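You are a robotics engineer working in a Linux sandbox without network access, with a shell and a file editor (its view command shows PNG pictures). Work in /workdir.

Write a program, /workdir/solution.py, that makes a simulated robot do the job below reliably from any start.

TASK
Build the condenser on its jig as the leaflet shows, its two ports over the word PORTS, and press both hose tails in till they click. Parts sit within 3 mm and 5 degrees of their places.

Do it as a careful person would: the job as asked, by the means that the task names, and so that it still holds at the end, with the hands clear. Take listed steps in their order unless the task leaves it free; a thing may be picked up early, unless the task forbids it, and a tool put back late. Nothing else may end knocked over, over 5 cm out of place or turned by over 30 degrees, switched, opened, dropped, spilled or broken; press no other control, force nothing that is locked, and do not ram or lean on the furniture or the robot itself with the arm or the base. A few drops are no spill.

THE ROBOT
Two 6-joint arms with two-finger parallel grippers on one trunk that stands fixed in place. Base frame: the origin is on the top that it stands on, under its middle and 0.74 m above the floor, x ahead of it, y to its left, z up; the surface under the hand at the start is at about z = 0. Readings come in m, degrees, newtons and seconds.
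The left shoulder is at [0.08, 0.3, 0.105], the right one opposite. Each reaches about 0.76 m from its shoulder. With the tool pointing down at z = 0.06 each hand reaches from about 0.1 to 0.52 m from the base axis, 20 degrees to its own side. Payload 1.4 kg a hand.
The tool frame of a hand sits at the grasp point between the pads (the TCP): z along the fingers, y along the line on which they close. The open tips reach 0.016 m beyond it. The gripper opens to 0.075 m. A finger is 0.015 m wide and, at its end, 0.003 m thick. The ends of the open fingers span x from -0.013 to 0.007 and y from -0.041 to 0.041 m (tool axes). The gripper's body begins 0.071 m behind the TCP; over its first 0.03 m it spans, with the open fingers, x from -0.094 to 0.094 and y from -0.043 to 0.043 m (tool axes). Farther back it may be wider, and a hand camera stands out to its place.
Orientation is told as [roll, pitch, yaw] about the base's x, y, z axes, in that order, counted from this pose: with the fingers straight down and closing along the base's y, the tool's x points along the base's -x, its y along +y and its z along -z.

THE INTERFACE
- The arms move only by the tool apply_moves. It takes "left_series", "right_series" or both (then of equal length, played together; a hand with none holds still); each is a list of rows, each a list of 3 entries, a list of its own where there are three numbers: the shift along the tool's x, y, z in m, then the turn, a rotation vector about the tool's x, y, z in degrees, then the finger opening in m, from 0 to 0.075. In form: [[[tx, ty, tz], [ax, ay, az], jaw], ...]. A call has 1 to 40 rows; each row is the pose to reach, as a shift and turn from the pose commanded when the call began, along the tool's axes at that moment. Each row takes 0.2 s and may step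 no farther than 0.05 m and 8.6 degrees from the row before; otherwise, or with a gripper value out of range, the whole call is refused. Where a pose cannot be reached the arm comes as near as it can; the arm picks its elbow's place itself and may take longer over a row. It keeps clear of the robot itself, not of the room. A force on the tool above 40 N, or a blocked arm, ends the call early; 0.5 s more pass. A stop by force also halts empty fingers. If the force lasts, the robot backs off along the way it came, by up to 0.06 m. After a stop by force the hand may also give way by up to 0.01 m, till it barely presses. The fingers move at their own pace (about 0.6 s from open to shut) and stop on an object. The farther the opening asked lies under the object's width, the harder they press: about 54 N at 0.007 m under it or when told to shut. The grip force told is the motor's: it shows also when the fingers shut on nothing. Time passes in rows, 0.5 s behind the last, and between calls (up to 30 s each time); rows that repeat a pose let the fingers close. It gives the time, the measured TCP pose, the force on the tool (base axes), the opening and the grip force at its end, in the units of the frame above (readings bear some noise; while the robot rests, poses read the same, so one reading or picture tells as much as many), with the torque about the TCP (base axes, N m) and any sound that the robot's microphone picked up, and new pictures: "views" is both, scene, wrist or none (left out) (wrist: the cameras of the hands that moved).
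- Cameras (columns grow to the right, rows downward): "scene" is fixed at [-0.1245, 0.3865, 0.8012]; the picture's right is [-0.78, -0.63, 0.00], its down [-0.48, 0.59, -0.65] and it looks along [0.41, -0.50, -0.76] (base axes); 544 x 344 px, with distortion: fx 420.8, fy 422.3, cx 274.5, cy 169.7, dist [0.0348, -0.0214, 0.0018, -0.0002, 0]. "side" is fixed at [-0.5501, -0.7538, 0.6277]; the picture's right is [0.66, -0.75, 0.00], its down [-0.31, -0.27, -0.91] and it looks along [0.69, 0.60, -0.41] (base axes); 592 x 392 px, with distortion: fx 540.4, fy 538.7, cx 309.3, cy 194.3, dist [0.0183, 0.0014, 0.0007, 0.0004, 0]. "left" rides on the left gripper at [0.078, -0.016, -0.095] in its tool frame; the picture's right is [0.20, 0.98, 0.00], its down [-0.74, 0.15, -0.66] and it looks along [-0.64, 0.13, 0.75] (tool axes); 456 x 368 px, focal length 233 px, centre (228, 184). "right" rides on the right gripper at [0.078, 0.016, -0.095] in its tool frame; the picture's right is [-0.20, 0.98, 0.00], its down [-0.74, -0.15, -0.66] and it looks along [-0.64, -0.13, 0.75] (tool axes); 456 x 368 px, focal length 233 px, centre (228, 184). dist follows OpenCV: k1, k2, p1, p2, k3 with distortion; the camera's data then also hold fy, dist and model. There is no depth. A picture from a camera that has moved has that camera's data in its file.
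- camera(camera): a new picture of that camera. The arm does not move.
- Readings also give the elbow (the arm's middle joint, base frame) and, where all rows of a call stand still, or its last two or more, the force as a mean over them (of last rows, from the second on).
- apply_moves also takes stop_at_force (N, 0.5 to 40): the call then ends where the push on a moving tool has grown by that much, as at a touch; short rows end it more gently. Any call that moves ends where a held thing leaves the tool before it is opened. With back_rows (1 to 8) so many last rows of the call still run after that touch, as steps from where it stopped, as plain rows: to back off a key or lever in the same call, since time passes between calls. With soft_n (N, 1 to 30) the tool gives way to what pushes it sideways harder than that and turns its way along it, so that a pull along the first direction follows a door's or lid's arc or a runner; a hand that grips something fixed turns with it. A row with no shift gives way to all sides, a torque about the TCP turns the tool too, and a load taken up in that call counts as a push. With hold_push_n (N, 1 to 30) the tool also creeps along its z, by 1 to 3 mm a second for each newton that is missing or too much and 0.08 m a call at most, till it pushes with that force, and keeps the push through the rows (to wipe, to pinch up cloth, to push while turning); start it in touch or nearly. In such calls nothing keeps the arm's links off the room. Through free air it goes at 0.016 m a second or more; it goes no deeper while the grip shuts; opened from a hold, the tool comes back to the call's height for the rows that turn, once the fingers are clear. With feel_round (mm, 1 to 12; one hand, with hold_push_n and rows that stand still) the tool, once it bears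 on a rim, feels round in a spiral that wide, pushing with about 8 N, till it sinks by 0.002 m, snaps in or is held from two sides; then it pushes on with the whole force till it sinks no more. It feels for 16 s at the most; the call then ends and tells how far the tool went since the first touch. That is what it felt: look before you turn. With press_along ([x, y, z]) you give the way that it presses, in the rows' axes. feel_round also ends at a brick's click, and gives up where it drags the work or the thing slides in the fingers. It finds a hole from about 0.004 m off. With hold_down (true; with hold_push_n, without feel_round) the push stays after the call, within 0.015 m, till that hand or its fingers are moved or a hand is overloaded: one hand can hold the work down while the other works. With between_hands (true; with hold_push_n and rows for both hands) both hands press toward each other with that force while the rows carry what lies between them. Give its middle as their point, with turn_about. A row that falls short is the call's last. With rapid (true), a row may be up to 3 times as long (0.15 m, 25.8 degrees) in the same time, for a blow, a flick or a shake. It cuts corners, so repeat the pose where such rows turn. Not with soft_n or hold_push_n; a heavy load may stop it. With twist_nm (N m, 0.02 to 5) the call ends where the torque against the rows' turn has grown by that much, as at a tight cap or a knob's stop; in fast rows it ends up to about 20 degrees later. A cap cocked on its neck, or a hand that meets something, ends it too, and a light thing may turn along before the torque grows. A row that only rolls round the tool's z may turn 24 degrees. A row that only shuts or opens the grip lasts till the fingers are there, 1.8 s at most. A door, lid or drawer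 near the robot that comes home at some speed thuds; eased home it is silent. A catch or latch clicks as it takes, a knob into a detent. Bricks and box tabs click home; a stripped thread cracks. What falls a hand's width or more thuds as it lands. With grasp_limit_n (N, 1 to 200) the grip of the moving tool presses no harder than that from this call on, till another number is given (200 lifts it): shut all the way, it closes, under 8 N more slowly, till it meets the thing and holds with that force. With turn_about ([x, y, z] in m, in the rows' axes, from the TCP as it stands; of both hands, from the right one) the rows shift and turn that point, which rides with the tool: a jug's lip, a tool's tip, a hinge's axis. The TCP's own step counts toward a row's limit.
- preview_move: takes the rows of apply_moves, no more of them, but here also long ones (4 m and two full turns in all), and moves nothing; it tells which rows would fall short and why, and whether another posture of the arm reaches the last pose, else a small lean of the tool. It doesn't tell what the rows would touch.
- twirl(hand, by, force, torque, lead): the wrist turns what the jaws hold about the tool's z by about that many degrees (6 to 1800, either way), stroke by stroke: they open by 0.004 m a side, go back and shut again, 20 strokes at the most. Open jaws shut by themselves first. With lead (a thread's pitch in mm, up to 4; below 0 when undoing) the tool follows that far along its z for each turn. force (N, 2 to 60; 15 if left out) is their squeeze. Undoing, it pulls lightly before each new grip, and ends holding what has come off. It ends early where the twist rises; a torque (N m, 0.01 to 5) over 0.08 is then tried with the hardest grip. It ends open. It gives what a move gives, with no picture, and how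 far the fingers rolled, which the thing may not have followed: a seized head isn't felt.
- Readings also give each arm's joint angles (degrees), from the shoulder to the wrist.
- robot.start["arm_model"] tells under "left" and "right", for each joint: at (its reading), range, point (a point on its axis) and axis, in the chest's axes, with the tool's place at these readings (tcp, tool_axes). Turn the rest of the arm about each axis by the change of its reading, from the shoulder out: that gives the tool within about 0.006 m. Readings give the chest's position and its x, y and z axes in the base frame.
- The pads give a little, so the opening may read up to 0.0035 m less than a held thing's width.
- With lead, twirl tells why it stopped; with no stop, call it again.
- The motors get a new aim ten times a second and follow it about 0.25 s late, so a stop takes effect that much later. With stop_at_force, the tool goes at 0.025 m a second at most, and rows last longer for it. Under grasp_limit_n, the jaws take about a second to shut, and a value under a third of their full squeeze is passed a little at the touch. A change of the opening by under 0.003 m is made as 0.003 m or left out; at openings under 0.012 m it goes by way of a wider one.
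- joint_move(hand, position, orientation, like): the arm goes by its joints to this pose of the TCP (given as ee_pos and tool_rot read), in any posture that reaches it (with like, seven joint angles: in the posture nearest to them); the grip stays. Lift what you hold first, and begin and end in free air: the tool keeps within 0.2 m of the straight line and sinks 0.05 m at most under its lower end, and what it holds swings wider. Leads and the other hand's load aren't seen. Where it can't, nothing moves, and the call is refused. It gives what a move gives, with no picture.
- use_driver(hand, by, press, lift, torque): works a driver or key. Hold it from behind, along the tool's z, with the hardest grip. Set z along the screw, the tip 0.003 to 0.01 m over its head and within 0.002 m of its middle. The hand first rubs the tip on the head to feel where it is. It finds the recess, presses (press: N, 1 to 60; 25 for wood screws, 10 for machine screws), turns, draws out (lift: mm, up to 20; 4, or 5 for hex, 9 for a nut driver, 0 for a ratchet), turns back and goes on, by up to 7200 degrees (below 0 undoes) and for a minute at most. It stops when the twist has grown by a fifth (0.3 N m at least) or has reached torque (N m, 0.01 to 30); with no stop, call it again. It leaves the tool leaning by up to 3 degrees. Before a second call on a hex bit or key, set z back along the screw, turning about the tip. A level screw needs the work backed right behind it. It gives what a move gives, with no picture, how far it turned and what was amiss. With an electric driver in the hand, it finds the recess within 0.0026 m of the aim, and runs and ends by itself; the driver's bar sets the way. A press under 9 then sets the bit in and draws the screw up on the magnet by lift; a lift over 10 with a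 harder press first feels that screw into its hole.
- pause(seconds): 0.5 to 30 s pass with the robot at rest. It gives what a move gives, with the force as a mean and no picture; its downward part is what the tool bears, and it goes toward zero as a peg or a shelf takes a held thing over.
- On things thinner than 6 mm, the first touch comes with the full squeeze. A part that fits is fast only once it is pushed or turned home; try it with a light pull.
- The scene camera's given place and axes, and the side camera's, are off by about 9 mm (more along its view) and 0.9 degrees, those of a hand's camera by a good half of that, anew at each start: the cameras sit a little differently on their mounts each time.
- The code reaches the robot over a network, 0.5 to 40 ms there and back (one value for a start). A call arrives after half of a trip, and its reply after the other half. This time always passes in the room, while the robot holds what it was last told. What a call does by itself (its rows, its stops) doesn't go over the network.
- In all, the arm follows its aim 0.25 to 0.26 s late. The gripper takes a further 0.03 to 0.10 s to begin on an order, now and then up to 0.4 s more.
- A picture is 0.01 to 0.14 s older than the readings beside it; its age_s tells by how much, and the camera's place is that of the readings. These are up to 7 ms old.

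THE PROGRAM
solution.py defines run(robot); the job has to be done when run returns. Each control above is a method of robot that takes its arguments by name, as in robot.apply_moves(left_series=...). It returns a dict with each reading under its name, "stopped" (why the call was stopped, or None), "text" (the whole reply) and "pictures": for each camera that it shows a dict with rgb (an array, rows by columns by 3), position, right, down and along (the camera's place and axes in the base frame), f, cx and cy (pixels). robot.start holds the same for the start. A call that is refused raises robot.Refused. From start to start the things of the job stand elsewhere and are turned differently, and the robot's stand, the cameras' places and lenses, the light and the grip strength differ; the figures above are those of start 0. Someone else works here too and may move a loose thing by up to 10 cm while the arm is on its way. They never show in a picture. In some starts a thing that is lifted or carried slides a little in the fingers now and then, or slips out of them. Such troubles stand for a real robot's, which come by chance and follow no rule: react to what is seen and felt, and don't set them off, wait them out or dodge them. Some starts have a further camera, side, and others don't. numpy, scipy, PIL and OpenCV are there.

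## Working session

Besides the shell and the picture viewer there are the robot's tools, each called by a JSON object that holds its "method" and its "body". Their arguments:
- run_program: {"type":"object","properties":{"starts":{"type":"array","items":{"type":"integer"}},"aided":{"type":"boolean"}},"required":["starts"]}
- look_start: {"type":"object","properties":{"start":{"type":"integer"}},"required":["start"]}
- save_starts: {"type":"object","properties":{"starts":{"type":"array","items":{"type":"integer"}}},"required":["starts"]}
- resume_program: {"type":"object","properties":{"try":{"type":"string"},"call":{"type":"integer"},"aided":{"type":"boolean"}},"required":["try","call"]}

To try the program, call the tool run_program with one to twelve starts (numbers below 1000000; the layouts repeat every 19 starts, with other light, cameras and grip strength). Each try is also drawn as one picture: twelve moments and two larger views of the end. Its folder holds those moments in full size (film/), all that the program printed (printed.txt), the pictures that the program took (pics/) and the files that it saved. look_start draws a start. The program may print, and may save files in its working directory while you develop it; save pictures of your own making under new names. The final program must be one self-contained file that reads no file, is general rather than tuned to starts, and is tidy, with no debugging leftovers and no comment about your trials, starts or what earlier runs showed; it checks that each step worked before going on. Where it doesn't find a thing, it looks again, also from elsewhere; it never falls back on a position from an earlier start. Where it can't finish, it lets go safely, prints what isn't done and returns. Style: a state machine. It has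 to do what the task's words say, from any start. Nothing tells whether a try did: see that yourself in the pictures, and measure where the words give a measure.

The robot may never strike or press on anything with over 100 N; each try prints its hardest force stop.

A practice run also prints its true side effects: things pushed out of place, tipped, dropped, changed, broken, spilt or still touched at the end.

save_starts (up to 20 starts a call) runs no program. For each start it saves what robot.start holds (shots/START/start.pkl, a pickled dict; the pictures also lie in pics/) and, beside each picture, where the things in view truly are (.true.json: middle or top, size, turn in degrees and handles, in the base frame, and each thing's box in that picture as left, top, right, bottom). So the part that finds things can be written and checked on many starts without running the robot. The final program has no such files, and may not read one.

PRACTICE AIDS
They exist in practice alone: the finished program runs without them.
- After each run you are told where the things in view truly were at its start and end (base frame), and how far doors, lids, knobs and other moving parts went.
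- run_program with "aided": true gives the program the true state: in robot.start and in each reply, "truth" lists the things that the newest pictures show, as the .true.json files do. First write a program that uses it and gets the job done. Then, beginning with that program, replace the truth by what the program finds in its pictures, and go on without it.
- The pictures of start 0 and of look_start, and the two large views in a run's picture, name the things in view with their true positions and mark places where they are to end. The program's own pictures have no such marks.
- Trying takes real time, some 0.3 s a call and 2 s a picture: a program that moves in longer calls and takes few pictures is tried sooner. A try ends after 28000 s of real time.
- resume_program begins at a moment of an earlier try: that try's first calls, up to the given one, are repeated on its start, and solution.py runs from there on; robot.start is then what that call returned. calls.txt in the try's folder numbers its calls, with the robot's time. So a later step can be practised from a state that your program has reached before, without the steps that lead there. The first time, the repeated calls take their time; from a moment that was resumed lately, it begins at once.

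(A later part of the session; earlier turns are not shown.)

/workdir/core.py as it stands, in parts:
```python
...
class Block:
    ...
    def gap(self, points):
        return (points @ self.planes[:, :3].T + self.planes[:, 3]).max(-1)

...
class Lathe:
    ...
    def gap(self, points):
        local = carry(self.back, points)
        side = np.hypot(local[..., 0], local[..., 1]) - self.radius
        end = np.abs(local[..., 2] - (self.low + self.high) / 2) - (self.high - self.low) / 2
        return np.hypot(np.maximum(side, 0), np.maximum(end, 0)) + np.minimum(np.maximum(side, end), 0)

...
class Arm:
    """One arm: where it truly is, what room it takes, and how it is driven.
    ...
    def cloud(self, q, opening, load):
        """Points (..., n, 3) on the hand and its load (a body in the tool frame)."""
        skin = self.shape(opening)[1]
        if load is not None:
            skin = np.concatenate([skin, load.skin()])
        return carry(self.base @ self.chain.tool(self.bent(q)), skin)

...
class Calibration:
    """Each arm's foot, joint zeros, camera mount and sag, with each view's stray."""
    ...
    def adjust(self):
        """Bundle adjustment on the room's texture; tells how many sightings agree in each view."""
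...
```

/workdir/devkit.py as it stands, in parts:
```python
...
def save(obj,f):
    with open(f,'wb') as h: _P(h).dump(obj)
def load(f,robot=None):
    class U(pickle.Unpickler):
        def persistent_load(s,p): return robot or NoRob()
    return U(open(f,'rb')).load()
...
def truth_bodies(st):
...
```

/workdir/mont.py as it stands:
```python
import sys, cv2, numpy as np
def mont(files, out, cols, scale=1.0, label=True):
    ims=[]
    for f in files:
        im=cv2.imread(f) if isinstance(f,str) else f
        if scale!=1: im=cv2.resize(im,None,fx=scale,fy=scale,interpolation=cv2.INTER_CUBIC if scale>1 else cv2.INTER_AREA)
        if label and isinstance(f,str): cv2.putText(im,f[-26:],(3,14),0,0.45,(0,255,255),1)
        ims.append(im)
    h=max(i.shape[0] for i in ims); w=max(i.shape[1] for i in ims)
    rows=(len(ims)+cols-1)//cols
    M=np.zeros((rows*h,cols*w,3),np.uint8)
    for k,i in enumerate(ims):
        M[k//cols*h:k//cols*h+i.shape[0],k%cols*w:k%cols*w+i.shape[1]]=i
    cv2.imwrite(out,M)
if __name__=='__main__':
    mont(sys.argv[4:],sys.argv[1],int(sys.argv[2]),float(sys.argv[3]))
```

{"method": "run_program", "body": {"starts": [0,1,2,3,4,5,6,7,8,9]}}

```text
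start 0: the program ran to its end; ended at 146 s after 63 calls; force stops 0; side effects: none; picture: runs/009_start0/film.png
truly, at the start (base frame, m): vapour tube middle [0.326, 0.166, 0.076], turned -77.0 degrees; vapour tube middle [0.337, 0.119, 0.076], turned -77.0 degrees; vapour tube middle [0.348, 0.072, 0.076], turned -77.0 degrees; vapour tube middle [0.359, 0.026, 0.076], turned -77.0 degrees; drilled collar middle [0.373, -0.068, 0.016], turned 119.0 degrees; drilled collar middle [0.098, 0.101, 0.016], turned -172.0 degrees; water jacket middle [0.286, -0.241, 0.053], turned -86.0 degrees; copper cone middle [0.106, -0.096, 0.033], turned 105.0 degrees; brass hose tail middle [0.154, -0.169, 0.01], turned 27.0 degrees; brass hose tail middle [0.165, -0.301, 0.01], turned -33.0 degrees; peg board middle [0.342, 0.096, 0.021], turned -77.0 degrees; leaflet middle [0.551, -0.027, 0.133], turned -90.0 degrees
truly, at the end (base frame, m): vapour tube middle [0.326, 0.166, 0.076], turned -77.0 degrees; vapour tube middle [0.337, 0.119, 0.076], turned -77.0 degrees; vapour tube middle [0.348, 0.072, 0.076], turned -77.0 degrees; vapour tube middle [0.359, 0.026, 0.076], turned -77.0 degrees; drilled collar middle [0.373, -0.068, 0.016], turned 119.0 degrees; drilled collar middle [0.098, 0.101, 0.016], turned -172.0 degrees; water jacket middle [0.286, -0.241, 0.053], turned -86.0 degrees; copper cone middle [0.106, -0.096, 0.033], turned 105.0 degrees; brass hose tail middle [0.154, -0.169, 0.01], turned 27.0 degrees; brass hose tail middle [0.165, -0.301, 0.01], turned -33.0 degrees; peg board middle [0.342, 0.096, 0.021], turned -77.0 degrees; leaflet middle [0.551, -0.027, 0.133], turned -90.0 degrees
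63 24

start 1: the program ran to its end; ended at 144 s after 63 calls; force stops 0; side effects: none; picture: runs/009_start1/film.png
truly, at the start (base frame, m): vapour tube middle [0.294, 0.161, 0.076], turned -98.0 degrees; vapour tube middle [0.288, 0.114, 0.076], turned -98.0 degrees; vapour tube middle [0.281, 0.066, 0.076], turned -98.0 degrees; vapour tube middle [0.274, 0.019, 0.076], turned -98.0 degrees; drilled collar middle [0.476, 0.252, 0.016], turned -44.0 degrees; drilled collar middle [0.472, 0.142, 0.016], turned -154.0 degrees; water jacket middle [0.446, -0.202, 0.053], turned -90.0 degrees; copper cone middle [0.342, -0.245, 0.033], turned -156.0 degrees; brass hose tail middle [0.245, -0.168, 0.01], turned 29.0 degrees; brass hose tail middle [0.17, -0.34, 0.01], turned -21.0 degrees; peg board middle [0.284, 0.09, 0.021], turned -98.0 degrees; leaflet middle [0.642, -0.052, 0.133], turned -86.0 degrees
truly, at the end (base frame, m): vapour tube middle [0.294, 0.161, 0.076], turned -98.0 degrees; vapour tube middle [0.288, 0.114, 0.076], turned -98.0 degrees; vapour tube middle [0.281, 0.066, 0.076], turned -98.0 degrees; vapour tube middle [0.274, 0.019, 0.076], turned -98.0 degrees; drilled collar middle [0.476, 0.252, 0.016], turned -44.0 degrees; drilled collar middle [0.472, 0.142, 0.016], turned -154.0 degrees; water jacket middle [0.446, -0.202, 0.053], turned -90.0 degrees; copper cone middle [0.342, -0.245, 0.033], turned -156.0 degrees; brass hose tail middle [0.245, -0.168, 0.01], turned 29.0 degrees; brass hose tail middle [0.17, -0.34, 0.01], turned -21.0 degrees; peg board middle [0.284, 0.09, 0.021], turned -98.0 degrees; leaflet middle [0.642, -0.052, 0.133], turned -86.0 degrees
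63 24

start 2: the program ran to its end; ended at 146 s after 64 calls; force stops 0; side effects: none; picture: runs/009_start2/film.png
truly, at the start (base frame, m): vapour tube middle [0.37, 0.259, 0.076], turned -75.0 degrees; vapour tube middle [0.382, 0.213, 0.076], turned -75.0 degrees; vapour tube middle [0.395, 0.166, 0.076], turned -75.0 degrees; vapour tube middle [0.407, 0.12, 0.076], turned -75.0 degrees; drilled collar middle [0.211, 0.226, 0.016], turned -50.0 degrees; drilled collar middle [0.249, 0.025, 0.016], turned -39.0 degrees; water jacket middle [0.361, -0.25, 0.053], turned -82.0 degrees; copper cone middle [0.182, -0.237, 0.033], turned -19.0 degrees; brass hose tail middle [0.267, -0.215, 0.01], turned 17.0 degrees; brass hose tail middle [0.344, -0.326, 0.01], turned 9.0 degrees; peg board middle [0.388, 0.19, 0.021], turned -75.0 degrees; leaflet middle [0.608, -0.094, 0.133], turned -104.0 degrees
truly, at the end (base frame, m): vapour tube middle [0.37, 0.259, 0.076], turned -75.0 degrees; vapour tube middle [0.382, 0.213, 0.076], turned -75.0 degrees; vapour tube middle [0.395, 0.166, 0.076], turned -75.0 degrees; vapour tube middle [0.407, 0.12, 0.076], turned -75.0 degrees; drilled collar middle [0.211, 0.226, 0.016], turned -50.0 degrees; drilled collar middle [0.249, 0.025, 0.016], turned -39.0 degrees; water jacket middle [0.361, -0.25, 0.053], turned -82.0 degrees; copper cone middle [0.182, -0.237, 0.033], turned -19.0 degrees; brass hose tail middle [0.267, -0.215, 0.01], turned 17.0 degrees; brass hose tail middle [0.344, -0.326, 0.01], turned 9.0 degrees; peg board middle [0.388, 0.19, 0.021], turned -75.0 degrees; leaflet middle [0.608, -0.094, 0.133], turned -104.0 degrees
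64 24

start 3: the program ran to its end; ended at 144 s after 64 calls; force stops 0; side effects: none; picture: runs/009_start3/film.png
truly, at the start (base frame, m): vapour tube middle [0.426, 0.138, 0.076], turned -73.0 degrees; vapour tube middle [0.441, 0.092, 0.076], turned -73.0 degrees; vapour tube middle [0.455, 0.046, 0.076], turned -73.0 degrees; vapour tube middle [0.469, 0.001, 0.076], turned -73.0 degrees; drilled collar middle [0.181, -0.091, 0.016], turned -143.0 degrees; drilled collar middle [0.327, 0.176, 0.016], turned 79.0 degrees; water jacket middle [0.412, -0.306, 0.053], turned -28.0 degrees; copper cone middle [0.579, -0.504, 0.033], turned 34.0 degrees; brass hose tail middle [0.227, -0.202, 0.01], turned 31.0 degrees; brass hose tail middle [0.317, -0.411, 0.01], turned 12.0 degrees; peg board middle [0.448, 0.069, 0.021], turned -73.0 degrees; leaflet middle [0.649, -0.173, 0.133], turned -85.0 degrees
truly, at the end (base frame, m): vapour tube middle [0.426, 0.138, 0.076], turned -73.0 degrees; vapour tube middle [0.441, 0.092, 0.076], turned -73.0 degrees; vapour tube middle [0.455, 0.046, 0.076], turned -73.0 degrees; vapour tube middle [0.469, 0.001, 0.076], turned -73.0 degrees; drilled collar middle [0.181, -0.091, 0.016], turned -143.0 degrees; drilled collar middle [0.327, 0.176, 0.016], turned 79.0 degrees; water jacket middle [0.412, -0.306, 0.053], turned -28.0 degrees; copper cone middle [0.579, -0.504, 0.033], turned 34.0 degrees; brass hose tail middle [0.227, -0.202, 0.01], turned 31.0 degrees; brass hose tail middle [0.317, -0.411, 0.01], turned 12.0 degrees; leaflet middle [0.649, -0.173, 0.133], turned -85.0 degrees; peg board middle [0.448, 0.069, 0.021], turned -73.0 degrees
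64 24

start 4: the program ran to its end; ended at 144 s after 64 calls; force stops 0; side effects: none; picture: runs/009_start4/film.png
truly, at the start (base frame, m): vapour tube middle [0.399, 0.256, 0.076], turned -78.0 degrees; vapour tube middle [0.409, 0.209, 0.076], turned -78.0 degrees; vapour tube middle [0.418, 0.162, 0.076], turned -78.0 degrees; vapour tube middle [0.428, 0.115, 0.076], turned -78.0 degrees; drilled collar middle [0.142, -0.192, 0.016], turned 42.0 degrees; drilled collar middle [0.456, -0.001, 0.016], turned 42.0 degrees; water jacket middle [0.411, -0.234, 0.053], turned -66.0 degrees; copper cone middle [0.32, -0.449, 0.033], turned 140.0 degrees; brass hose tail middle [0.262, -0.242, 0.01], turned -8.0 degrees; brass hose tail middle [0.179, -0.347, 0.01], turned -1.0 degrees; peg board middle [0.414, 0.186, 0.021], turned -78.0 degrees; leaflet middle [0.647, -0.196, 0.133], turned -88.0 degrees
truly, at the end (base frame, m): vapour tube middle [0.399, 0.256, 0.076], turned -78.0 degrees; vapour tube middle [0.409, 0.209, 0.076], turned -78.0 degrees; vapour tube middle [0.418, 0.162, 0.076], turned -78.0 degrees; vapour tube middle [0.428, 0.115, 0.076], turned -78.0 degrees; drilled collar middle [0.142, -0.192, 0.016], turned 42.0 degrees; drilled collar middle [0.456, -0.001, 0.016], turned 42.0 degrees; water jacket middle [0.411, -0.234, 0.053], turned -66.0 degrees; copper cone middle [0.32, -0.449, 0.033], turned 140.0 degrees; brass hose tail middle [0.262, -0.242, 0.01], turned -8.0 degrees; brass hose tail middle [0.179, -0.347, 0.01], turned -1.0 degrees; peg board middle [0.414, 0.186, 0.021], turned -78.0 degrees; leaflet middle [0.647, -0.196, 0.133], turned -88.0 degrees
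64 24

start 5: the program ran to its end; ended at 147 s after 64 calls; force stops 0; side effects: none; picture: runs/009_start5/film.png
truly, at the start (base frame, m): vapour tube middle [0.413, 0.195, 0.076], turned -68.0 degrees; vapour tube middle [0.43, 0.151, 0.076], turned -68.0 degrees; vapour tube middle [0.448, 0.106, 0.076], turned -68.0 degrees; vapour tube middle [0.466, 0.061, 0.076], turned -68.0 degrees; drilled collar middle [0.165, 0.037, 0.016], turned 76.0 degrees; drilled collar middle [0.274, 0.157, 0.016], turned 137.0 degrees; water jacket middle [0.381, -0.29, 0.053], turned -50.0 degrees; copper cone middle [0.181, -0.066, 0.033], turned 44.0 degrees; brass hose tail middle [0.255, -0.21, 0.01], turned 24.0 degrees; brass hose tail middle [0.264, -0.277, 0.01], turned 10.0 degrees; peg board middle [0.439, 0.128, 0.021], turned -68.0 degrees; leaflet middle [0.637, -0.105, 0.133], turned -85.0 degrees
truly, at the end (base frame, m): vapour tube middle [0.413, 0.195, 0.076], turned -68.0 degrees; vapour tube middle [0.43, 0.151, 0.076], turned -68.0 degrees; vapour tube middle [0.448, 0.106, 0.076], turned -68.0 degrees; vapour tube middle [0.466, 0.061, 0.076], turned -68.0 degrees; drilled collar middle [0.165, 0.037, 0.016], turned 76.0 degrees; drilled collar middle [0.274, 0.157, 0.016], turned 137.0 degrees; water jacket middle [0.381, -0.29, 0.053], turned -50.0 degrees; copper cone middle [0.181, -0.066, 0.033], turned 44.0 degrees; brass hose tail middle [0.255, -0.21, 0.01], turned 24.0 degrees; brass hose tail middle [0.264, -0.277, 0.01], turned 10.0 degrees; peg board middle [0.439, 0.128, 0.021], turned -68.0 degrees; leaflet middle [0.637, -0.105, 0.133], turned -85.0 degrees
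64 24

start 6: the program ran to its end; ended at 143 s after 63 calls; force stops 0; side effects: none; picture: runs/009_start6/film.png
truly, at the start (base frame, m): vapour tube middle [0.494, 0.166, 0.076], turned -119.0 degrees; vapour tube middle [0.471, 0.124, 0.076], turned -119.0 degrees; vapour tube middle [0.448, 0.083, 0.076], turned -119.0 degrees; vapour tube middle [0.424, 0.041, 0.076], turned -119.0 degrees; drilled collar middle [0.309, -0.01, 0.016], turned 31.0 degrees; drilled collar middle [0.216, 0.187, 0.016], turned 76.0 degrees; water jacket middle [0.348, -0.32, 0.053], turned -39.0 degrees; copper cone middle [0.231, -0.232, 0.033], turned 99.0 degrees; brass hose tail middle [0.231, -0.31, 0.01], turned 40.0 degrees; brass hose tail middle [0.254, -0.404, 0.01], turned -10.0 degrees; peg board middle [0.459, 0.103, 0.021], turned -119.0 degrees; leaflet middle [0.652, -0.165, 0.133], turned -89.0 degrees
truly, at the end (base frame, m): vapour tube middle [0.494, 0.166, 0.076], turned -119.0 degrees; vapour tube middle [0.471, 0.124, 0.076], turned -119.0 degrees; vapour tube middle [0.448, 0.083, 0.076], turned -119.0 degrees; vapour tube middle [0.424, 0.041, 0.076], turned -119.0 degrees; drilled collar middle [0.309, -0.01, 0.016], turned 31.0 degrees; drilled collar middle [0.216, 0.187, 0.016], turned 76.0 degrees; water jacket middle [0.348, -0.32, 0.053], turned -39.0 degrees; copper cone middle [0.231, -0.232, 0.033], turned 99.0 degrees; brass hose tail middle [0.231, -0.31, 0.01], turned 40.0 degrees; brass hose tail middle [0.254, -0.404, 0.01], turned -10.0 degrees; peg board middle [0.459, 0.103, 0.021], turned -119.0 degrees; leaflet middle [0.652, -0.165, 0.133], turned -89.0 degrees
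63 24

start 7: the program ran to its end; ended at 146 s after 64 calls; force stops 0; side effects: none; picture: runs/009_start7/film.png
truly, at the start (base frame, m): vapour tube middle [0.462, 0.196, 0.076], turned -89.0 degrees; vapour tube middle [0.462, 0.148, 0.076], turned -89.0 degrees; vapour tube middle [0.463, 0.1, 0.076], turned -89.0 degrees; vapour tube middle [0.464, 0.052, 0.076], turned -89.0 degrees; drilled collar middle [0.455, 0.289, 0.016], turned -161.0 degrees; drilled collar middle [0.245, 0.15, 0.016], turned 115.0 degrees; water jacket middle [0.432, -0.305, 0.053], turned -45.0 degrees; copper cone middle [0.167, -0.072, 0.033], turned 63.0 degrees; brass hose tail middle [0.191, -0.194, 0.01], turned 5.0 degrees; brass hose tail middle [0.151, -0.245, 0.01], turned -4.0 degrees; peg board middle [0.463, 0.124, 0.021], turned -89.0 degrees; leaflet middle [0.633, -0.237, 0.133], turned -91.0 degrees
truly, at the end (base frame, m): vapour tube middle [0.462, 0.196, 0.076], turned -89.0 degrees; vapour tube middle [0.462, 0.148, 0.076], turned -89.0 degrees; vapour tube middle [0.463, 0.1, 0.076], turned -89.0 degrees; vapour tube middle [0.464, 0.052, 0.076], turned -89.0 degrees; drilled collar middle [0.455, 0.289, 0.016], turned -161.0 degrees; drilled collar middle [0.245, 0.15, 0.016], turned 115.0 degrees; water jacket middle [0.432, -0.305, 0.053], turned -45.0 degrees; copper cone middle [0.167, -0.072, 0.033], turned 63.0 degrees; brass hose tail middle [0.191, -0.194, 0.01], turned 5.0 degrees; brass hose tail middle [0.151, -0.245, 0.01], turned -4.0 degrees; leaflet middle [0.633, -0.237, 0.133], turned -91.0 degrees; peg board middle [0.463, 0.124, 0.021], turned -89.0 degrees
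64 24

start 8: the program ran to its end; ended at 145 s after 64 calls; force stops 0; side effects: none; picture: runs/009_start8/film.png
truly, at the start (base frame, m): vapour tube middle [0.321, 0.214, 0.076], turned -54.0 degrees; vapour tube middle [0.349, 0.175, 0.076], turned -54.0 degrees; vapour tube middle [0.378, 0.136, 0.076], turned -54.0 degrees; vapour tube middle [0.406, 0.098, 0.076], turned -54.0 degrees; drilled collar middle [0.206, -0.091, 0.016], turned -35.0 degrees; drilled collar middle [0.458, 0.003, 0.016], turned 167.0 degrees; water jacket middle [0.366, -0.284, 0.053], turned -44.0 degrees; copper cone middle [0.468, -0.143, 0.033], turned -61.0 degrees; brass hose tail middle [0.243, -0.228, 0.01], turned 21.0 degrees; brass hose tail middle [0.21, -0.351, 0.01], turned 26.0 degrees; peg board middle [0.364, 0.156, 0.021], turned -54.0 degrees; leaflet middle [0.647, -0.149, 0.133], turned -88.0 degrees
truly, at the end (base frame, m): vapour tube middle [0.321, 0.214, 0.076], turned -54.0 degrees; vapour tube middle [0.349, 0.175, 0.076], turned -54.0 degrees; vapour tube middle [0.378, 0.136, 0.076], turned -54.0 degrees; vapour tube middle [0.406, 0.098, 0.076], turned -54.0 degrees; drilled collar middle [0.206, -0.091, 0.016], turned -35.0 degrees; drilled collar middle [0.458, 0.003, 0.016], turned 167.0 degrees; water jacket middle [0.366, -0.284, 0.053], turned -44.0 degrees; copper cone middle [0.468, -0.143, 0.033], turned -61.0 degrees; brass hose tail middle [0.243, -0.228, 0.01], turned 21.0 degrees; brass hose tail middle [0.21, -0.351, 0.01], turned 26.0 degrees; peg board middle [0.364, 0.156, 0.021], turned -54.0 degrees; leaflet middle [0.647, -0.149, 0.133], turned -88.0 degrees
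64 24

start 9: the program ran to its end; ended at 144 s after 64 calls; force stops 0; side effects: none; picture: runs/009_start9/film.png
truly, at the start (base frame, m): vapour tube middle [0.45, 0.204, 0.076], turned -94.0 degrees; vapour tube middle [0.447, 0.156, 0.076], turned -94.0 degrees; vapour tube middle [0.444, 0.108, 0.076], turned -94.0 degrees; vapour tube middle [0.441, 0.06, 0.076], turned -94.0 degrees; drilled collar middle [0.089, 0.102, 0.016], turned -50.0 degrees; drilled collar middle [0.216, 0.089, 0.016], turned -36.0 degrees; water jacket middle [0.352, -0.283, 0.053], turned -42.0 degrees; copper cone middle [0.432, -0.401, 0.033], turned 174.0 degrees; brass hose tail middle [0.262, -0.248, 0.01], turned 17.0 degrees; brass hose tail middle [0.264, -0.375, 0.01], turned -1.0 degrees; peg board middle [0.445, 0.132, 0.021], turned -94.0 degrees; leaflet middle [0.618, 0.023, 0.133], turned -97.0 degrees
truly, at the end (base frame, m): vapour tube middle [0.45, 0.204, 0.076], turned -94.0 degrees; vapour tube middle [0.447, 0.156, 0.076], turned -94.0 degrees; vapour tube middle [0.444, 0.108, 0.076], turned -94.0 degrees; vapour tube middle [0.441, 0.06, 0.076], turned -94.0 degrees; drilled collar middle [0.089, 0.102, 0.016], turned -50.0 degrees; drilled collar middle [0.216, 0.089, 0.016], turned -36.0 degrees; water jacket middle [0.352, -0.283, 0.053], turned -42.0 degrees; copper cone middle [0.432, -0.401, 0.033], turned 174.0 degrees; brass hose tail middle [0.262, -0.248, 0.01], turned 17.0 degrees; brass hose tail middle [0.264, -0.375, 0.01], turned -1.0 degrees; peg board middle [0.445, 0.132, 0.021], turned -94.0 degrees; leaflet middle [0.618, 0.023, 0.133], turned -97.0 degrees
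64 24
```

{"method": "run_program", "body": {"starts": [10,11,12,13,14,15,16,17,18]}}

```text
start 10: the program ran to its end; ended at 145 s after 64 calls; force stops 0; side effects: none; picture: runs/010_start10/film.png
truly, at the start (base frame, m): vapour tube middle [0.222, 0.206, 0.076], turned -62.0 degrees; vapour tube middle [0.244, 0.163, 0.076], turned -62.0 degrees; vapour tube middle [0.266, 0.121, 0.076], turned -62.0 degrees; vapour tube middle [0.288, 0.078, 0.076], turned -62.0 degrees; drilled collar middle [0.325, 0.332, 0.016], turned -6.0 degrees; drilled collar middle [0.13, -0.086, 0.016], turned 73.0 degrees; water jacket middle [0.425, -0.242, 0.053], turned -96.0 degrees; copper cone middle [0.397, -0.12, 0.033], turned 96.0 degrees; brass hose tail middle [0.189, -0.175, 0.01], turned -21.0 degrees; brass hose tail middle [0.269, -0.349, 0.01], turned 18.0 degrees; peg board middle [0.255, 0.142, 0.021], turned -62.0 degrees; leaflet middle [0.58, 0.054, 0.133], turned -81.0 degrees
truly, at the end (base frame, m): vapour tube middle [0.222, 0.206, 0.076], turned -62.0 degrees; vapour tube middle [0.244, 0.163, 0.076], turned -62.0 degrees; vapour tube middle [0.266, 0.121, 0.076], turned -62.0 degrees; vapour tube middle [0.288, 0.078, 0.076], turned -62.0 degrees; drilled collar middle [0.325, 0.332, 0.016], turned -6.0 degrees; drilled collar middle [0.13, -0.086, 0.016], turned 73.0 degrees; water jacket middle [0.425, -0.242, 0.053], turned -96.0 degrees; copper cone middle [0.397, -0.12, 0.033], turned 96.0 degrees; brass hose tail middle [0.189, -0.175, 0.01], turned -21.0 degrees; brass hose tail middle [0.269, -0.349, 0.01], turned 18.0 degrees; peg board middle [0.255, 0.142, 0.021], turned -62.0 degrees; leaflet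 middle [0.58, 0.054, 0.133], turned -81.0 degrees
64 24

start 11: the program ran to its end; ended at 144 s after 64 calls; force stops 0; side effects: none; picture: runs/010_start11/film.png
truly, at the start (base frame, m): vapour tube middle [0.343, 0.322, 0.076], turned -112.0 degrees; vapour tube middle [0.325, 0.277, 0.076], turned -112.0 degrees; vapour tube middle [0.307, 0.233, 0.076], turned -112.0 degrees; vapour tube middle [0.29, 0.188, 0.076], turned -112.0 degrees; drilled collar middle [0.454, 0.057, 0.016], turned 36.0 degrees; drilled collar middle [0.183, 0.237, 0.016], turned 117.0 degrees; water jacket middle [0.359, -0.196, 0.053], turned -46.0 degrees; copper cone middle [0.293, -0.32, 0.033], turned 32.0 degrees; brass hose tail middle [0.245, -0.148, 0.01], turned 36.0 degrees; brass hose tail middle [0.191, -0.218, 0.01], turned 13.0 degrees; peg board middle [0.316, 0.255, 0.021], turned -112.0 degrees; leaflet middle [0.644, -0.03, 0.133], turned -92.0 degrees
truly, at the end (base frame, m): vapour tube middle [0.343, 0.322, 0.076], turned -112.0 degrees; vapour tube middle [0.325, 0.277, 0.076], turned -112.0 degrees; vapour tube middle [0.307, 0.233, 0.076], turned -112.0 degrees; vapour tube middle [0.29, 0.188, 0.076], turned -112.0 degrees; drilled collar middle [0.454, 0.057, 0.016], turned 36.0 degrees; drilled collar middle [0.183, 0.237, 0.016], turned 117.0 degrees; water jacket middle [0.359, -0.196, 0.053], turned -46.0 degrees; copper cone middle [0.293, -0.32, 0.033], turned 32.0 degrees; brass hose tail middle [0.245, -0.148, 0.01], turned 36.0 degrees; brass hose tail middle [0.191, -0.218, 0.01], turned 13.0 degrees; peg board middle [0.316, 0.255, 0.021], turned -112.0 degrees; leaflet middle [0.644, -0.03, 0.133],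 turned -92.0 degrees
64 24

start 12: the program ran to its end; ended at 145 s after 64 calls; force stops 0; side effects: none; picture: runs/010_start12/film.png
truly, at the start (base frame, m): vapour tube middle [0.384, 0.172, 0.076], turned -65.0 degrees; vapour tube middle [0.404, 0.129, 0.076], turned -65.0 degrees; vapour tube middle [0.424, 0.085, 0.076], turned -65.0 degrees; vapour tube middle [0.444, 0.042, 0.076], turned -65.0 degrees; drilled collar middle [0.167, 0.048, 0.016], turned 22.0 degrees; drilled collar middle [0.24, 0.298, 0.016], turned 0.0 degrees; water jacket middle [0.42, -0.235, 0.053], turned -72.0 degrees; copper cone middle [0.298, -0.347, 0.033], turned -98.0 degrees; brass hose tail middle [0.087, -0.076, 0.01], turned 21.0 degrees; brass hose tail middle [0.28, -0.164, 0.01], turned -6.0 degrees; peg board middle [0.414, 0.107, 0.021], turned -65.0 degrees; leaflet middle [0.599, -0.05, 0.133], turned -90.0 degrees
truly, at the end (base frame, m): vapour tube middle [0.424, 0.085, 0.076], turned -65.0 degrees; vapour tube middle [0.444, 0.042, 0.076], turned -65.0 degrees; drilled collar middle [0.167, 0.048, 0.016], turned 22.0 degrees; drilled collar middle [0.24, 0.298, 0.016], turned 0.0 degrees; water jacket middle [0.42, -0.235, 0.053], turned -72.0 degrees; copper cone middle [0.298, -0.347, 0.033], turned -98.0 degrees; brass hose tail middle [0.087, -0.076, 0.01], turned 21.0 degrees; brass hose tail middle [0.28, -0.164, 0.01], turned -6.0 degrees; peg board middle [0.414, 0.107, 0.021], turned -65.0 degrees; leaflet middle [0.599, -0.05, 0.133], turned -90.0 degrees
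64 24

start 13: the program ran to its end; ended at 146 s after 64 calls; force stops 0; side effects: none; picture: runs/010_start13/film.png
truly, at the start (base frame, m): vapour tube middle [0.38, 0.248, 0.076], turned -122.0 degrees; vapour tube middle [0.354, 0.207, 0.076], turned -122.0 degrees; vapour tube middle [0.328, 0.167, 0.076], turned -122.0 degrees; vapour tube middle [0.302, 0.126, 0.076], turned -122.0 degrees; drilled collar middle [0.465, 0.348, 0.016], turned -62.0 degrees; drilled collar middle [0.155, 0.235, 0.016], turned -166.0 degrees; water jacket middle [0.363, -0.202, 0.053], turned -68.0 degrees; copper cone middle [0.484, -0.271, 0.033], turned 45.0 degrees; brass hose tail middle [0.136, -0.21, 0.01], turned 22.0 degrees; brass hose tail middle [0.329, -0.322, 0.01], turned 27.0 degrees; peg board middle [0.341, 0.187, 0.021], turned -122.0 degrees; leaflet middle [0.542, 0.056, 0.133], turned -93.0 degrees
truly, at the end (base frame, m): vapour tube middle [0.38, 0.248, 0.076], turned -122.0 degrees; vapour tube middle [0.354, 0.207, 0.076], turned -122.0 degrees; vapour tube middle [0.328, 0.167, 0.076], turned -122.0 degrees; vapour tube middle [0.302, 0.126, 0.076], turned -122.0 degrees; drilled collar middle [0.465, 0.348, 0.016], turned -62.0 degrees; drilled collar middle [0.155, 0.235, 0.016], turned -166.0 degrees; water jacket middle [0.363, -0.202, 0.053], turned -68.0 degrees; copper cone middle [0.484, -0.271, 0.033], turned 45.0 degrees; brass hose tail middle [0.136, -0.21, 0.01], turned 22.0 degrees; brass hose tail middle [0.329, -0.322, 0.01], turned 27.0 degrees; peg board middle [0.341, 0.187, 0.021], turned -122.0 degrees; leaflet middle [0.542, 0.056, 0.133], turned -93.0 degrees
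64 24

start 14: the program ran to its end; ended at 144 s after 64 calls; force stops 0; side effects: none; picture: runs/010_start14/film.png
truly, at the start (base frame, m): vapour tube middle [0.397, 0.157, 0.076], turned -56.0 degrees; vapour tube middle [0.424, 0.117, 0.076], turned -56.0 degrees; vapour tube middle [0.451, 0.078, 0.076], turned -56.0 degrees; vapour tube middle [0.477, 0.038, 0.076], turned -56.0 degrees; drilled collar middle [0.121, -0.042, 0.016], turned 95.0 degrees; drilled collar middle [0.274, 0.075, 0.016], turned 14.0 degrees; water jacket middle [0.432, -0.218, 0.053], turned -43.0 degrees; copper cone middle [0.178, -0.144, 0.033], turned 6.0 degrees; brass hose tail middle [0.289, -0.223, 0.01], turned -10.0 degrees; brass hose tail middle [0.156, -0.322, 0.01], turned -41.0 degrees; peg board middle [0.437, 0.098, 0.021], turned -56.0 degrees; leaflet middle [0.645, -0.097, 0.133], turned -87.0 degrees
truly, at the end (base frame, m): vapour tube middle [0.397, 0.157, 0.076], turned -56.0 degrees; vapour tube middle [0.424, 0.117, 0.076], turned -56.0 degrees; vapour tube middle [0.451, 0.078, 0.076], turned -56.0 degrees; vapour tube middle [0.477, 0.038, 0.076], turned -56.0 degrees; drilled collar middle [0.121, -0.042, 0.016], turned 95.0 degrees; drilled collar middle [0.274, 0.075, 0.016], turned 14.0 degrees; water jacket middle [0.432, -0.218, 0.053], turned -43.0 degrees; copper cone middle [0.178, -0.144, 0.033], turned 6.0 degrees; brass hose tail middle [0.289, -0.223, 0.01], turned -10.0 degrees; brass hose tail middle [0.156, -0.322, 0.01], turned -41.0 degrees; peg board middle [0.437, 0.098, 0.021], turned -56.0 degrees; leaflet middle [0.645, -0.097, 0.133], turned -87.0 degrees
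64 24

start 15: the program ran to its end; ended at 144 s after 64 calls; force stops 0; side effects: none; picture: runs/010_start15/film.png
truly, at the start (base frame, m): vapour tube middle [0.358, 0.14, 0.076], turned -79.0 degrees; vapour tube middle [0.367, 0.093, 0.076], turned -79.0 degrees; vapour tube middle [0.376, 0.046, 0.076], turned -79.0 degrees; vapour tube middle [0.385, -0.001, 0.076], turned -79.0 degrees; drilled collar middle [0.195, -0.121, 0.016], turned -60.0 degrees; drilled collar middle [0.54, 0.053, 0.016], turned 105.0 degrees; water jacket middle [0.369, -0.299, 0.053], turned -67.0 degrees; copper cone middle [0.231, -0.246, 0.033], turned -71.0 degrees; brass hose tail middle [0.284, -0.309, 0.01], turned -7.0 degrees; brass hose tail middle [0.146, -0.371, 0.01], turned -22.0 degrees; leaflet middle [0.608, -0.284, 0.133], turned -106.0 degrees; peg board middle [0.371, 0.069, 0.021], turned -79.0 degrees
truly, at the end (base frame, m): vapour tube middle [0.358, 0.14, 0.076], turned -79.0 degrees; vapour tube middle [0.367, 0.093, 0.076], turned -79.0 degrees; vapour tube middle [0.376, 0.046, 0.076], turned -79.0 degrees; vapour tube middle [0.385, -0.001, 0.076], turned -79.0 degrees; drilled collar middle [0.195, -0.121, 0.016], turned -60.0 degrees; drilled collar middle [0.54, 0.053, 0.016], turned 105.0 degrees; water jacket middle [0.369, -0.299, 0.053], turned -67.0 degrees; copper cone middle [0.231, -0.246, 0.033], turned -71.0 degrees; brass hose tail middle [0.284, -0.309, 0.01], turned -7.0 degrees; brass hose tail middle [0.146, -0.371, 0.01], turned -22.0 degrees; leaflet middle [0.608, -0.284, 0.133], turned -106.0 degrees; peg board middle [0.371, 0.069, 0.021], turned -79.0 degrees
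64 24

start 16: the program ran to its end; ended at 144 s after 64 calls; force stops 0; side effects: none; picture: runs/010_start16/film.png
truly, at the start (base frame, m): vapour tube middle [0.47, 0.217, 0.076], turned -79.0 degrees; vapour tube middle [0.479, 0.17, 0.076], turned -79.0 degrees; vapour tube middle [0.489, 0.123, 0.076], turned -79.0 degrees; vapour tube middle [0.498, 0.076, 0.076], turned -79.0 degrees; drilled collar middle [0.201, 0.01, 0.016], turned -95.0 degrees; drilled collar middle [0.376, 0.225, 0.016], turned 51.0 degrees; water jacket middle [0.405, -0.195, 0.053], turned -61.0 degrees; copper cone middle [0.348, -0.328, 0.033], turned 139.0 degrees; brass hose tail middle [0.198, -0.113, 0.01], turned 15.0 degrees; brass hose tail middle [0.299, -0.137, 0.01], turned 2.0 degrees; peg board middle [0.484, 0.147, 0.021], turned -79.0 degrees; leaflet middle [0.657, -0.011, 0.133], turned -91.0 degrees
truly, at the end (base frame, m): vapour tube middle [0.47, 0.217, 0.076], turned -79.0 degrees; vapour tube middle [0.479, 0.17, 0.076], turned -79.0 degrees; vapour tube middle [0.489, 0.123, 0.076], turned -79.0 degrees; vapour tube middle [0.498, 0.076, 0.076], turned -79.0 degrees; drilled collar middle [0.201, 0.01, 0.016], turned -95.0 degrees; drilled collar middle [0.376, 0.225, 0.016], turned 51.0 degrees; water jacket middle [0.405, -0.195, 0.053], turned -61.0 degrees; copper cone middle [0.348, -0.328, 0.033], turned 139.0 degrees; brass hose tail middle [0.198, -0.113, 0.01], turned 15.0 degrees; brass hose tail middle [0.299, -0.137, 0.01], turned 2.0 degrees; peg board middle [0.484, 0.147, 0.021], turned -79.0 degrees; leaflet middle [0.657, -0.011, 0.133], turned -91.0 degrees
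64 24

start 17: the program ran to its end; ended at 146 s after 65 calls; force stops 0; side effects: condenser tube0 is still touched; picture: runs/010_start17/film.png
truly, at the start (base frame, m): vapour tube middle [0.419, 0.275, 0.076], turned -109.0 degrees; vapour tube middle [0.403, 0.23, 0.076], turned -109.0 degrees; vapour tube middle [0.387, 0.184, 0.076], turned -109.0 degrees; vapour tube middle [0.372, 0.139, 0.076], turned -109.0 degrees; drilled collar middle [0.214, 0.141, 0.016], turned -177.0 degrees; drilled collar middle [0.209, 0.223, 0.016], turned -180.0 degrees; water jacket middle [0.401, -0.177, 0.053], turned -75.0 degrees; copper cone middle [0.092, -0.03, 0.033], turned 169.0 degrees; brass hose tail middle [0.143, -0.218, 0.01], turned 16.0 degrees; brass hose tail middle [0.248, -0.249, 0.01], turned 22.0 degrees; peg board middle [0.395, 0.207, 0.021], turned -109.0 degrees; leaflet middle [0.586, -0.083, 0.133], turned -92.0 degrees
truly, at the end (base frame, m): vapour tube middle [0.414, 0.296, 0.204], turned -106.0 degrees; vapour tube middle [0.406, 0.244, 0.076], turned -107.0 degrees; vapour tube middle [0.391, 0.198, 0.076], turned -107.0 degrees; vapour tube middle [0.377, 0.152, 0.076], turned -107.0 degrees; drilled collar middle [0.214, 0.141, 0.016], turned -177.0 degrees; drilled collar middle [0.209, 0.223, 0.016], turned -180.0 degrees; water jacket middle [0.401, -0.177, 0.053], turned -75.0 degrees; copper cone middle [0.092, -0.03, 0.033], turned 169.0 degrees; brass hose tail middle [0.143, -0.218, 0.01], turned 16.0 degrees; brass hose tail middle [0.248, -0.249, 0.01], turned 22.0 degrees; peg board middle [0.398, 0.221, 0.021], turned -107.0 degrees; leaflet middle [0.586, -0.083, 0.133], turned -92.0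 degrees
65 24

start 18: the program ran to its end; ended at 146 s after 64 calls; force stops 0; side effects: none; picture: runs/010_start18/film.png
truly, at the start (base frame, m): vapour tube middle [0.354, 0.264, 0.076], turned -84.0 degrees; vapour tube middle [0.359, 0.217, 0.076], turned -84.0 degrees; vapour tube middle [0.365, 0.169, 0.076], turned -84.0 degrees; vapour tube middle [0.37, 0.121, 0.076], turned -84.0 degrees; drilled collar middle [0.489, 0.204, 0.016], turned -60.0 degrees; drilled collar middle [0.182, 0.374, 0.016], turned -37.0 degrees; water jacket middle [0.351, -0.17, 0.053], turned -45.0 degrees; copper cone middle [0.175, -0.061, 0.033], turned -51.0 degrees; brass hose tail middle [0.251, -0.141, 0.01], turned -10.0 degrees; brass hose tail middle [0.266, -0.287, 0.01], turned 14.0 degrees; peg board middle [0.362, 0.193, 0.021], turned -84.0 degrees; leaflet middle [0.559, -0.081, 0.133], turned -91.0 degrees
truly, at the end (base frame, m): vapour tube middle [0.354, 0.264, 0.076], turned -84.0 degrees; vapour tube middle [0.359, 0.217, 0.076], turned -84.0 degrees; vapour tube middle [0.365, 0.169, 0.076], turned -84.0 degrees; vapour tube middle [0.37, 0.121, 0.076], turned -84.0 degrees; drilled collar middle [0.489, 0.204, 0.016], turned -60.0 degrees; drilled collar middle [0.182, 0.374, 0.016], turned -37.0 degrees; water jacket middle [0.351, -0.17, 0.053], turned -45.0 degrees; copper cone middle [0.175, -0.061, 0.033], turned -51.0 degrees; brass hose tail middle [0.251, -0.141, 0.01], turned -10.0 degrees; brass hose tail middle [0.266, -0.287, 0.01], turned 14.0 degrees; peg board middle [0.362, 0.193, 0.021], turned -84.0 degrees; leaflet middle [0.559, -0.081, 0.133], turned -91.0 degrees
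64 24
```

```bash
cd /workdir && ls runs | tail -22 | tr '\n' ' '
```

```text
007_start15 007_start3 008_start0 009_start0 009_start1 009_start2 009_start3 009_start4 009_start5 009_start6 009_start7 009_start8 009_start9 010_start10 010_start11 010_start12 010_start13 010_start14 010_start15 010_start16 010_start17 010_start18 
```

```bash
cd /workdir && python3 - <<'E'
from devkit import *
from mont import mont
for st in range(19):
    d=pickle.load(open(f'shots/{st}/start.pkl','rb'))
    B=truth_bodies(st); r=[]
    for s in ('right','left'):
        a=Arm(types.SimpleNamespace(start=d),s); c=a.cloud(a.q,0.075,None); g=[(b.gap(c).min(),b.kind) for b in B]; r.append((d[s+'_ee_pos'],round(min(g)[0]*1000),min(g)[1]))
    print(st,r)
import os
f=sorted(glob.glob('runs/010_start17/film/*.png'))
mont(['shots/17/pics/'+x for x in sorted(os.listdir('shots/17/pics')) if x.endswith('png')]+f[:2],'v/a.png',3,1)
E
```

```text
0 [([0.397, -0.2961, 0.1244], 48, 'leaflet'), ([0.3968, 0.2953, 0.1261], 51, 'leaflet')]
1 [([0.3932, -0.2956, 0.1257], 39, 'jacket'), ([0.3972, 0.2954, 0.1223], 85, 'collar')]
2 [([0.3981, -0.2963, 0.1285], 3, 'jacket'), ([0.3981, 0.2958, 0.1235], 14, 'tube')]
3 [([0.3966, -0.2958, 0.1243], 12, 'jacket'), ([0.396, 0.2954, 0.1211], 91, 'tube')]
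4 [([0.3975, -0.2955, 0.1251], 6, 'jacket'), ([0.3043, 0.2959, 0.1234], 26, 'tube')]
5 [([0.398, -0.296, 0.126], 0, 'jacket'), ([0.3956, 0.2955, 0.1233], 39, 'tube')]
6 [([0.3951, -0.2951, 0.1249], 13, 'jacket'), ([0.3955, 0.2958, 0.1254], 67, 'tube')]
7 [([0.3966, -0.2952, 0.1245], 19, 'jacket'), ([0.396, 0.2952, 0.1211], 37, 'tube')]
8 [([0.3979, -0.2952, 0.1242], 0, 'jacket'), ([0.3963, 0.2956, 0.1194], 68, 'tube')]
9 [([0.3953, -0.2963, 0.1252], 7, 'jacket'), ([0.3981, 0.2957, 0.129], 34, 'tube')]
10 [([0.3977, -0.2958, 0.125], 8, 'jacket'), ([0.3961, 0.2958, 0.1219], 44, 'leaflet')]
11 [([0.3969, -0.2956, 0.1294], 43, 'jacket'), ([0.3954, 0.2954, 0.1321], 40, 'tube')]
12 [([0.3972, -0.2956, 0.1246], 9, 'jacket'), ([0.3974, 0.2954, 0.121], 60, 'tube')]
13 [([0.3965, -0.2955, 0.1243], 31, 'jacket'), ([0.3957, 0.2999, 0.1236], 3, 'tube')]
14 [([0.3967, -0.2953, 0.1243], 23, 'jacket'), ([0.3976, 0.2956, 0.1113], 71, 'tube')]
15 [([0.3959, -0.2956, 0.1248], 12, 'jacket'), ([0.3969, 0.2957, 0.1212], 85, 'board')]
16 [([0.3969, -0.2957, 0.1245], 37, 'jacket'), ([0.3977, 0.2948, 0.1186], 19, 'tube')]
17 [([0.3964, -0.2956, 0.1249], 52, 'jacket'), ([0.3966, 0.2952, 0.1207], 7, 'tube')]
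18 [([0.3966, -0.2955, 0.124], 51, 'leaflet'), ([0.3983, 0.2951, 0.1174], 31, 'tube')]
```

View /workdir/v/a.png

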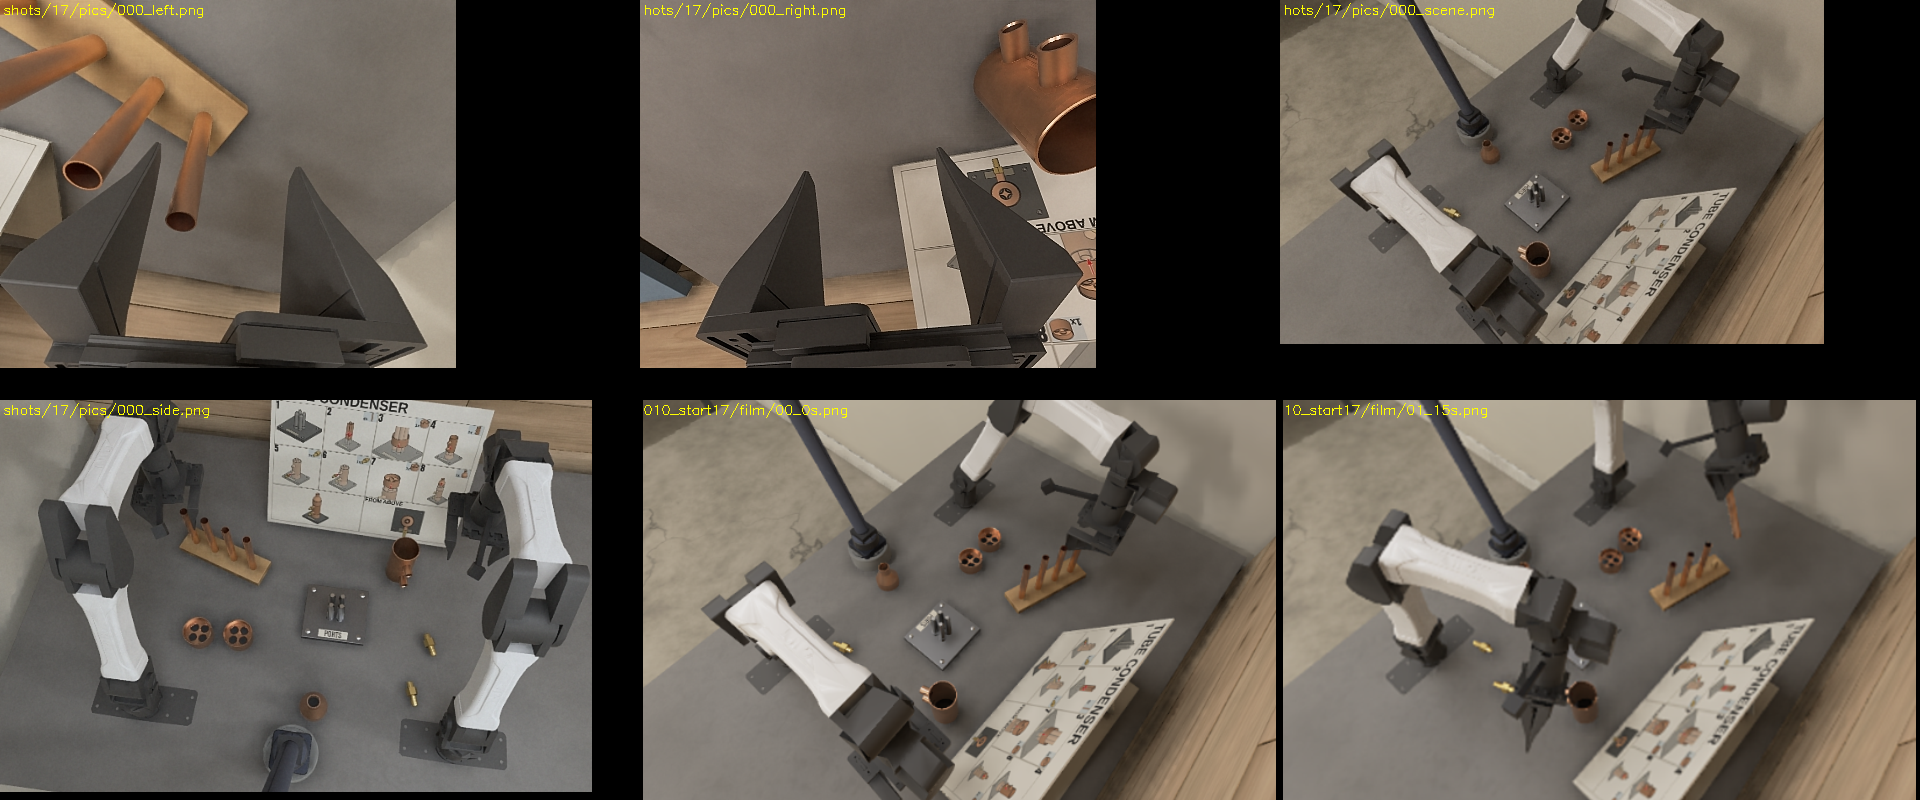

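```bash
cd /workdir
cat > t15.py <<'E'
import os; os.environ['OMP_NUM_THREADS']=os.environ['OPENBLAS_NUM_THREADS']='1'
from devkit import *
cv2.setNumThreads(1)
for st in map(int,sys.argv[1:]):
    d=glob.glob(f'runs/0[01][09]_start{st}')[0]
    arms,views=load(d+'/survey.pkl'); t=time.time()
    cal=Calibration(arms,views); n=cal.adjust(); print(st,int(n.sum()),n.astype(int).tolist(),round(time.time()-t,1),flush=True); save(cal,d+'/cal.pkl')
E
python3 t15.py 0 1 2 3 4 5 6 7 8 9 > v/o1.txt & python3 t15.py 10 11 12 13 14 15 16 17 18 > v/o2.txt; wait; cat v/o1.txt v/o2.txt
```

```text
0 1391 [38, 6, 55, 97, 24, 41, 10, 64, 107, 28, 77, 55, 84, 8, 96, 93, 24, 47, 11, 70, 93, 51, 94, 118] 6.9
1 872 [27, 7, 27, 86, 33, 21, 5, 39, 49, 45, 42, 30, 78, 4, 64, 62, 11, 29, 0, 32, 42, 29, 57, 53] 5.4
2 1246 [30, 9, 30, 83, 31, 9, 4, 25, 73, 49, 47, 33, 120, 2, 117, 77, 17, 63, 13, 80, 49, 21, 136, 128] 6.3
3 1707 [52, 51, 36, 181, 120, 41, 10, 72, 137, 108, 65, 22, 127, 7, 116, 64, 25, 65, 7, 82, 46, 42, 108, 123] 8.6
4 1104 [42, 33, 34, 91, 63, 26, 6, 24, 55, 61, 37, 11, 99, 7, 77, 46, 19, 50, 3, 56, 50, 42, 91, 81] 5.6
5 1143 [33, 15, 38, 109, 46, 12, 0, 21, 67, 52, 38, 31, 107, 5, 88, 46, 15, 50, 9, 55, 58, 42, 102, 104] 4.8
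6 1143 [39, 40, 25, 93, 50, 18, 2, 24, 44, 54, 29, 11, 107, 0, 89, 57, 36, 53, 14, 62, 64, 53, 97, 82] 4.9
7 1307 [42, 77, 23, 139, 134, 47, 19, 67, 100, 117, 45, 15, 87, 0, 75, 50, 21, 27, 0, 25, 47, 22, 57, 71] 7.1
8 1598 [37, 34, 42, 155, 115, 37, 12, 50, 107, 114, 69, 50, 124, 6, 108, 84, 17, 48, 4, 53, 69, 33, 123, 107] 7.7
9 830 [36, 2, 49, 72, 11, 21, 0, 43, 49, 48, 69, 33, 46, 7, 65, 61, 19, 21, 0, 35, 40, 26, 40, 37] 4.7
10 1606 [111, 4, 101, 106, 34, 92, 16, 107, 86, 26, 123, 143, 37, 20, 54, 102, 27, 49, 5, 38, 91, 66, 75, 93] 7.7
11 1203 [48, 5, 50, 107, 26, 26, 9, 32, 62, 33, 71, 35, 71, 11, 71, 95, 33, 66, 6, 79, 80, 40, 84, 63] 6.5
12 1205 [51, 23, 62, 113, 45, 39, 4, 55, 98, 42, 70, 70, 76, 15, 69, 45, 27, 44, 3, 51, 42, 32, 61, 68] 8.8
13 1279 [63, 3, 45, 56, 18, 42, 4, 43, 70, 28, 102, 70, 61, 28, 71, 106, 58, 26, 8, 51, 101, 76, 83, 66] 8.1
14 1086 [42, 22, 39, 126, 61, 29, 6, 47, 84, 60, 65, 38, 83, 1, 65, 45, 12, 29, 2, 36, 37, 26, 66, 65] 6.9
15 1016 [27, 56, 28, 122, 82, 42, 1, 49, 91, 109, 27, 5, 79, 0, 51, 26, 14, 26, 5, 28, 23, 21, 50, 54] 5.7
16 769 [32, 4, 43, 70, 21, 26, 6, 29, 42, 31, 51, 36, 50, 4, 63, 47, 8, 24, 0, 39, 35, 24, 43, 41] 4.4
17 807 [28, 9, 31, 55, 10, 7, 0, 29, 40, 38, 46, 28, 65, 0, 55, 41, 17, 41, 5, 66, 36, 28, 64, 68] 3.9
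18 945 [36, 14, 40, 82, 24, 10, 0, 30, 57, 31, 48, 31, 76, 8, 66, 51, 12, 42, 7, 44, 39, 38, 79, 80] 4.6
```

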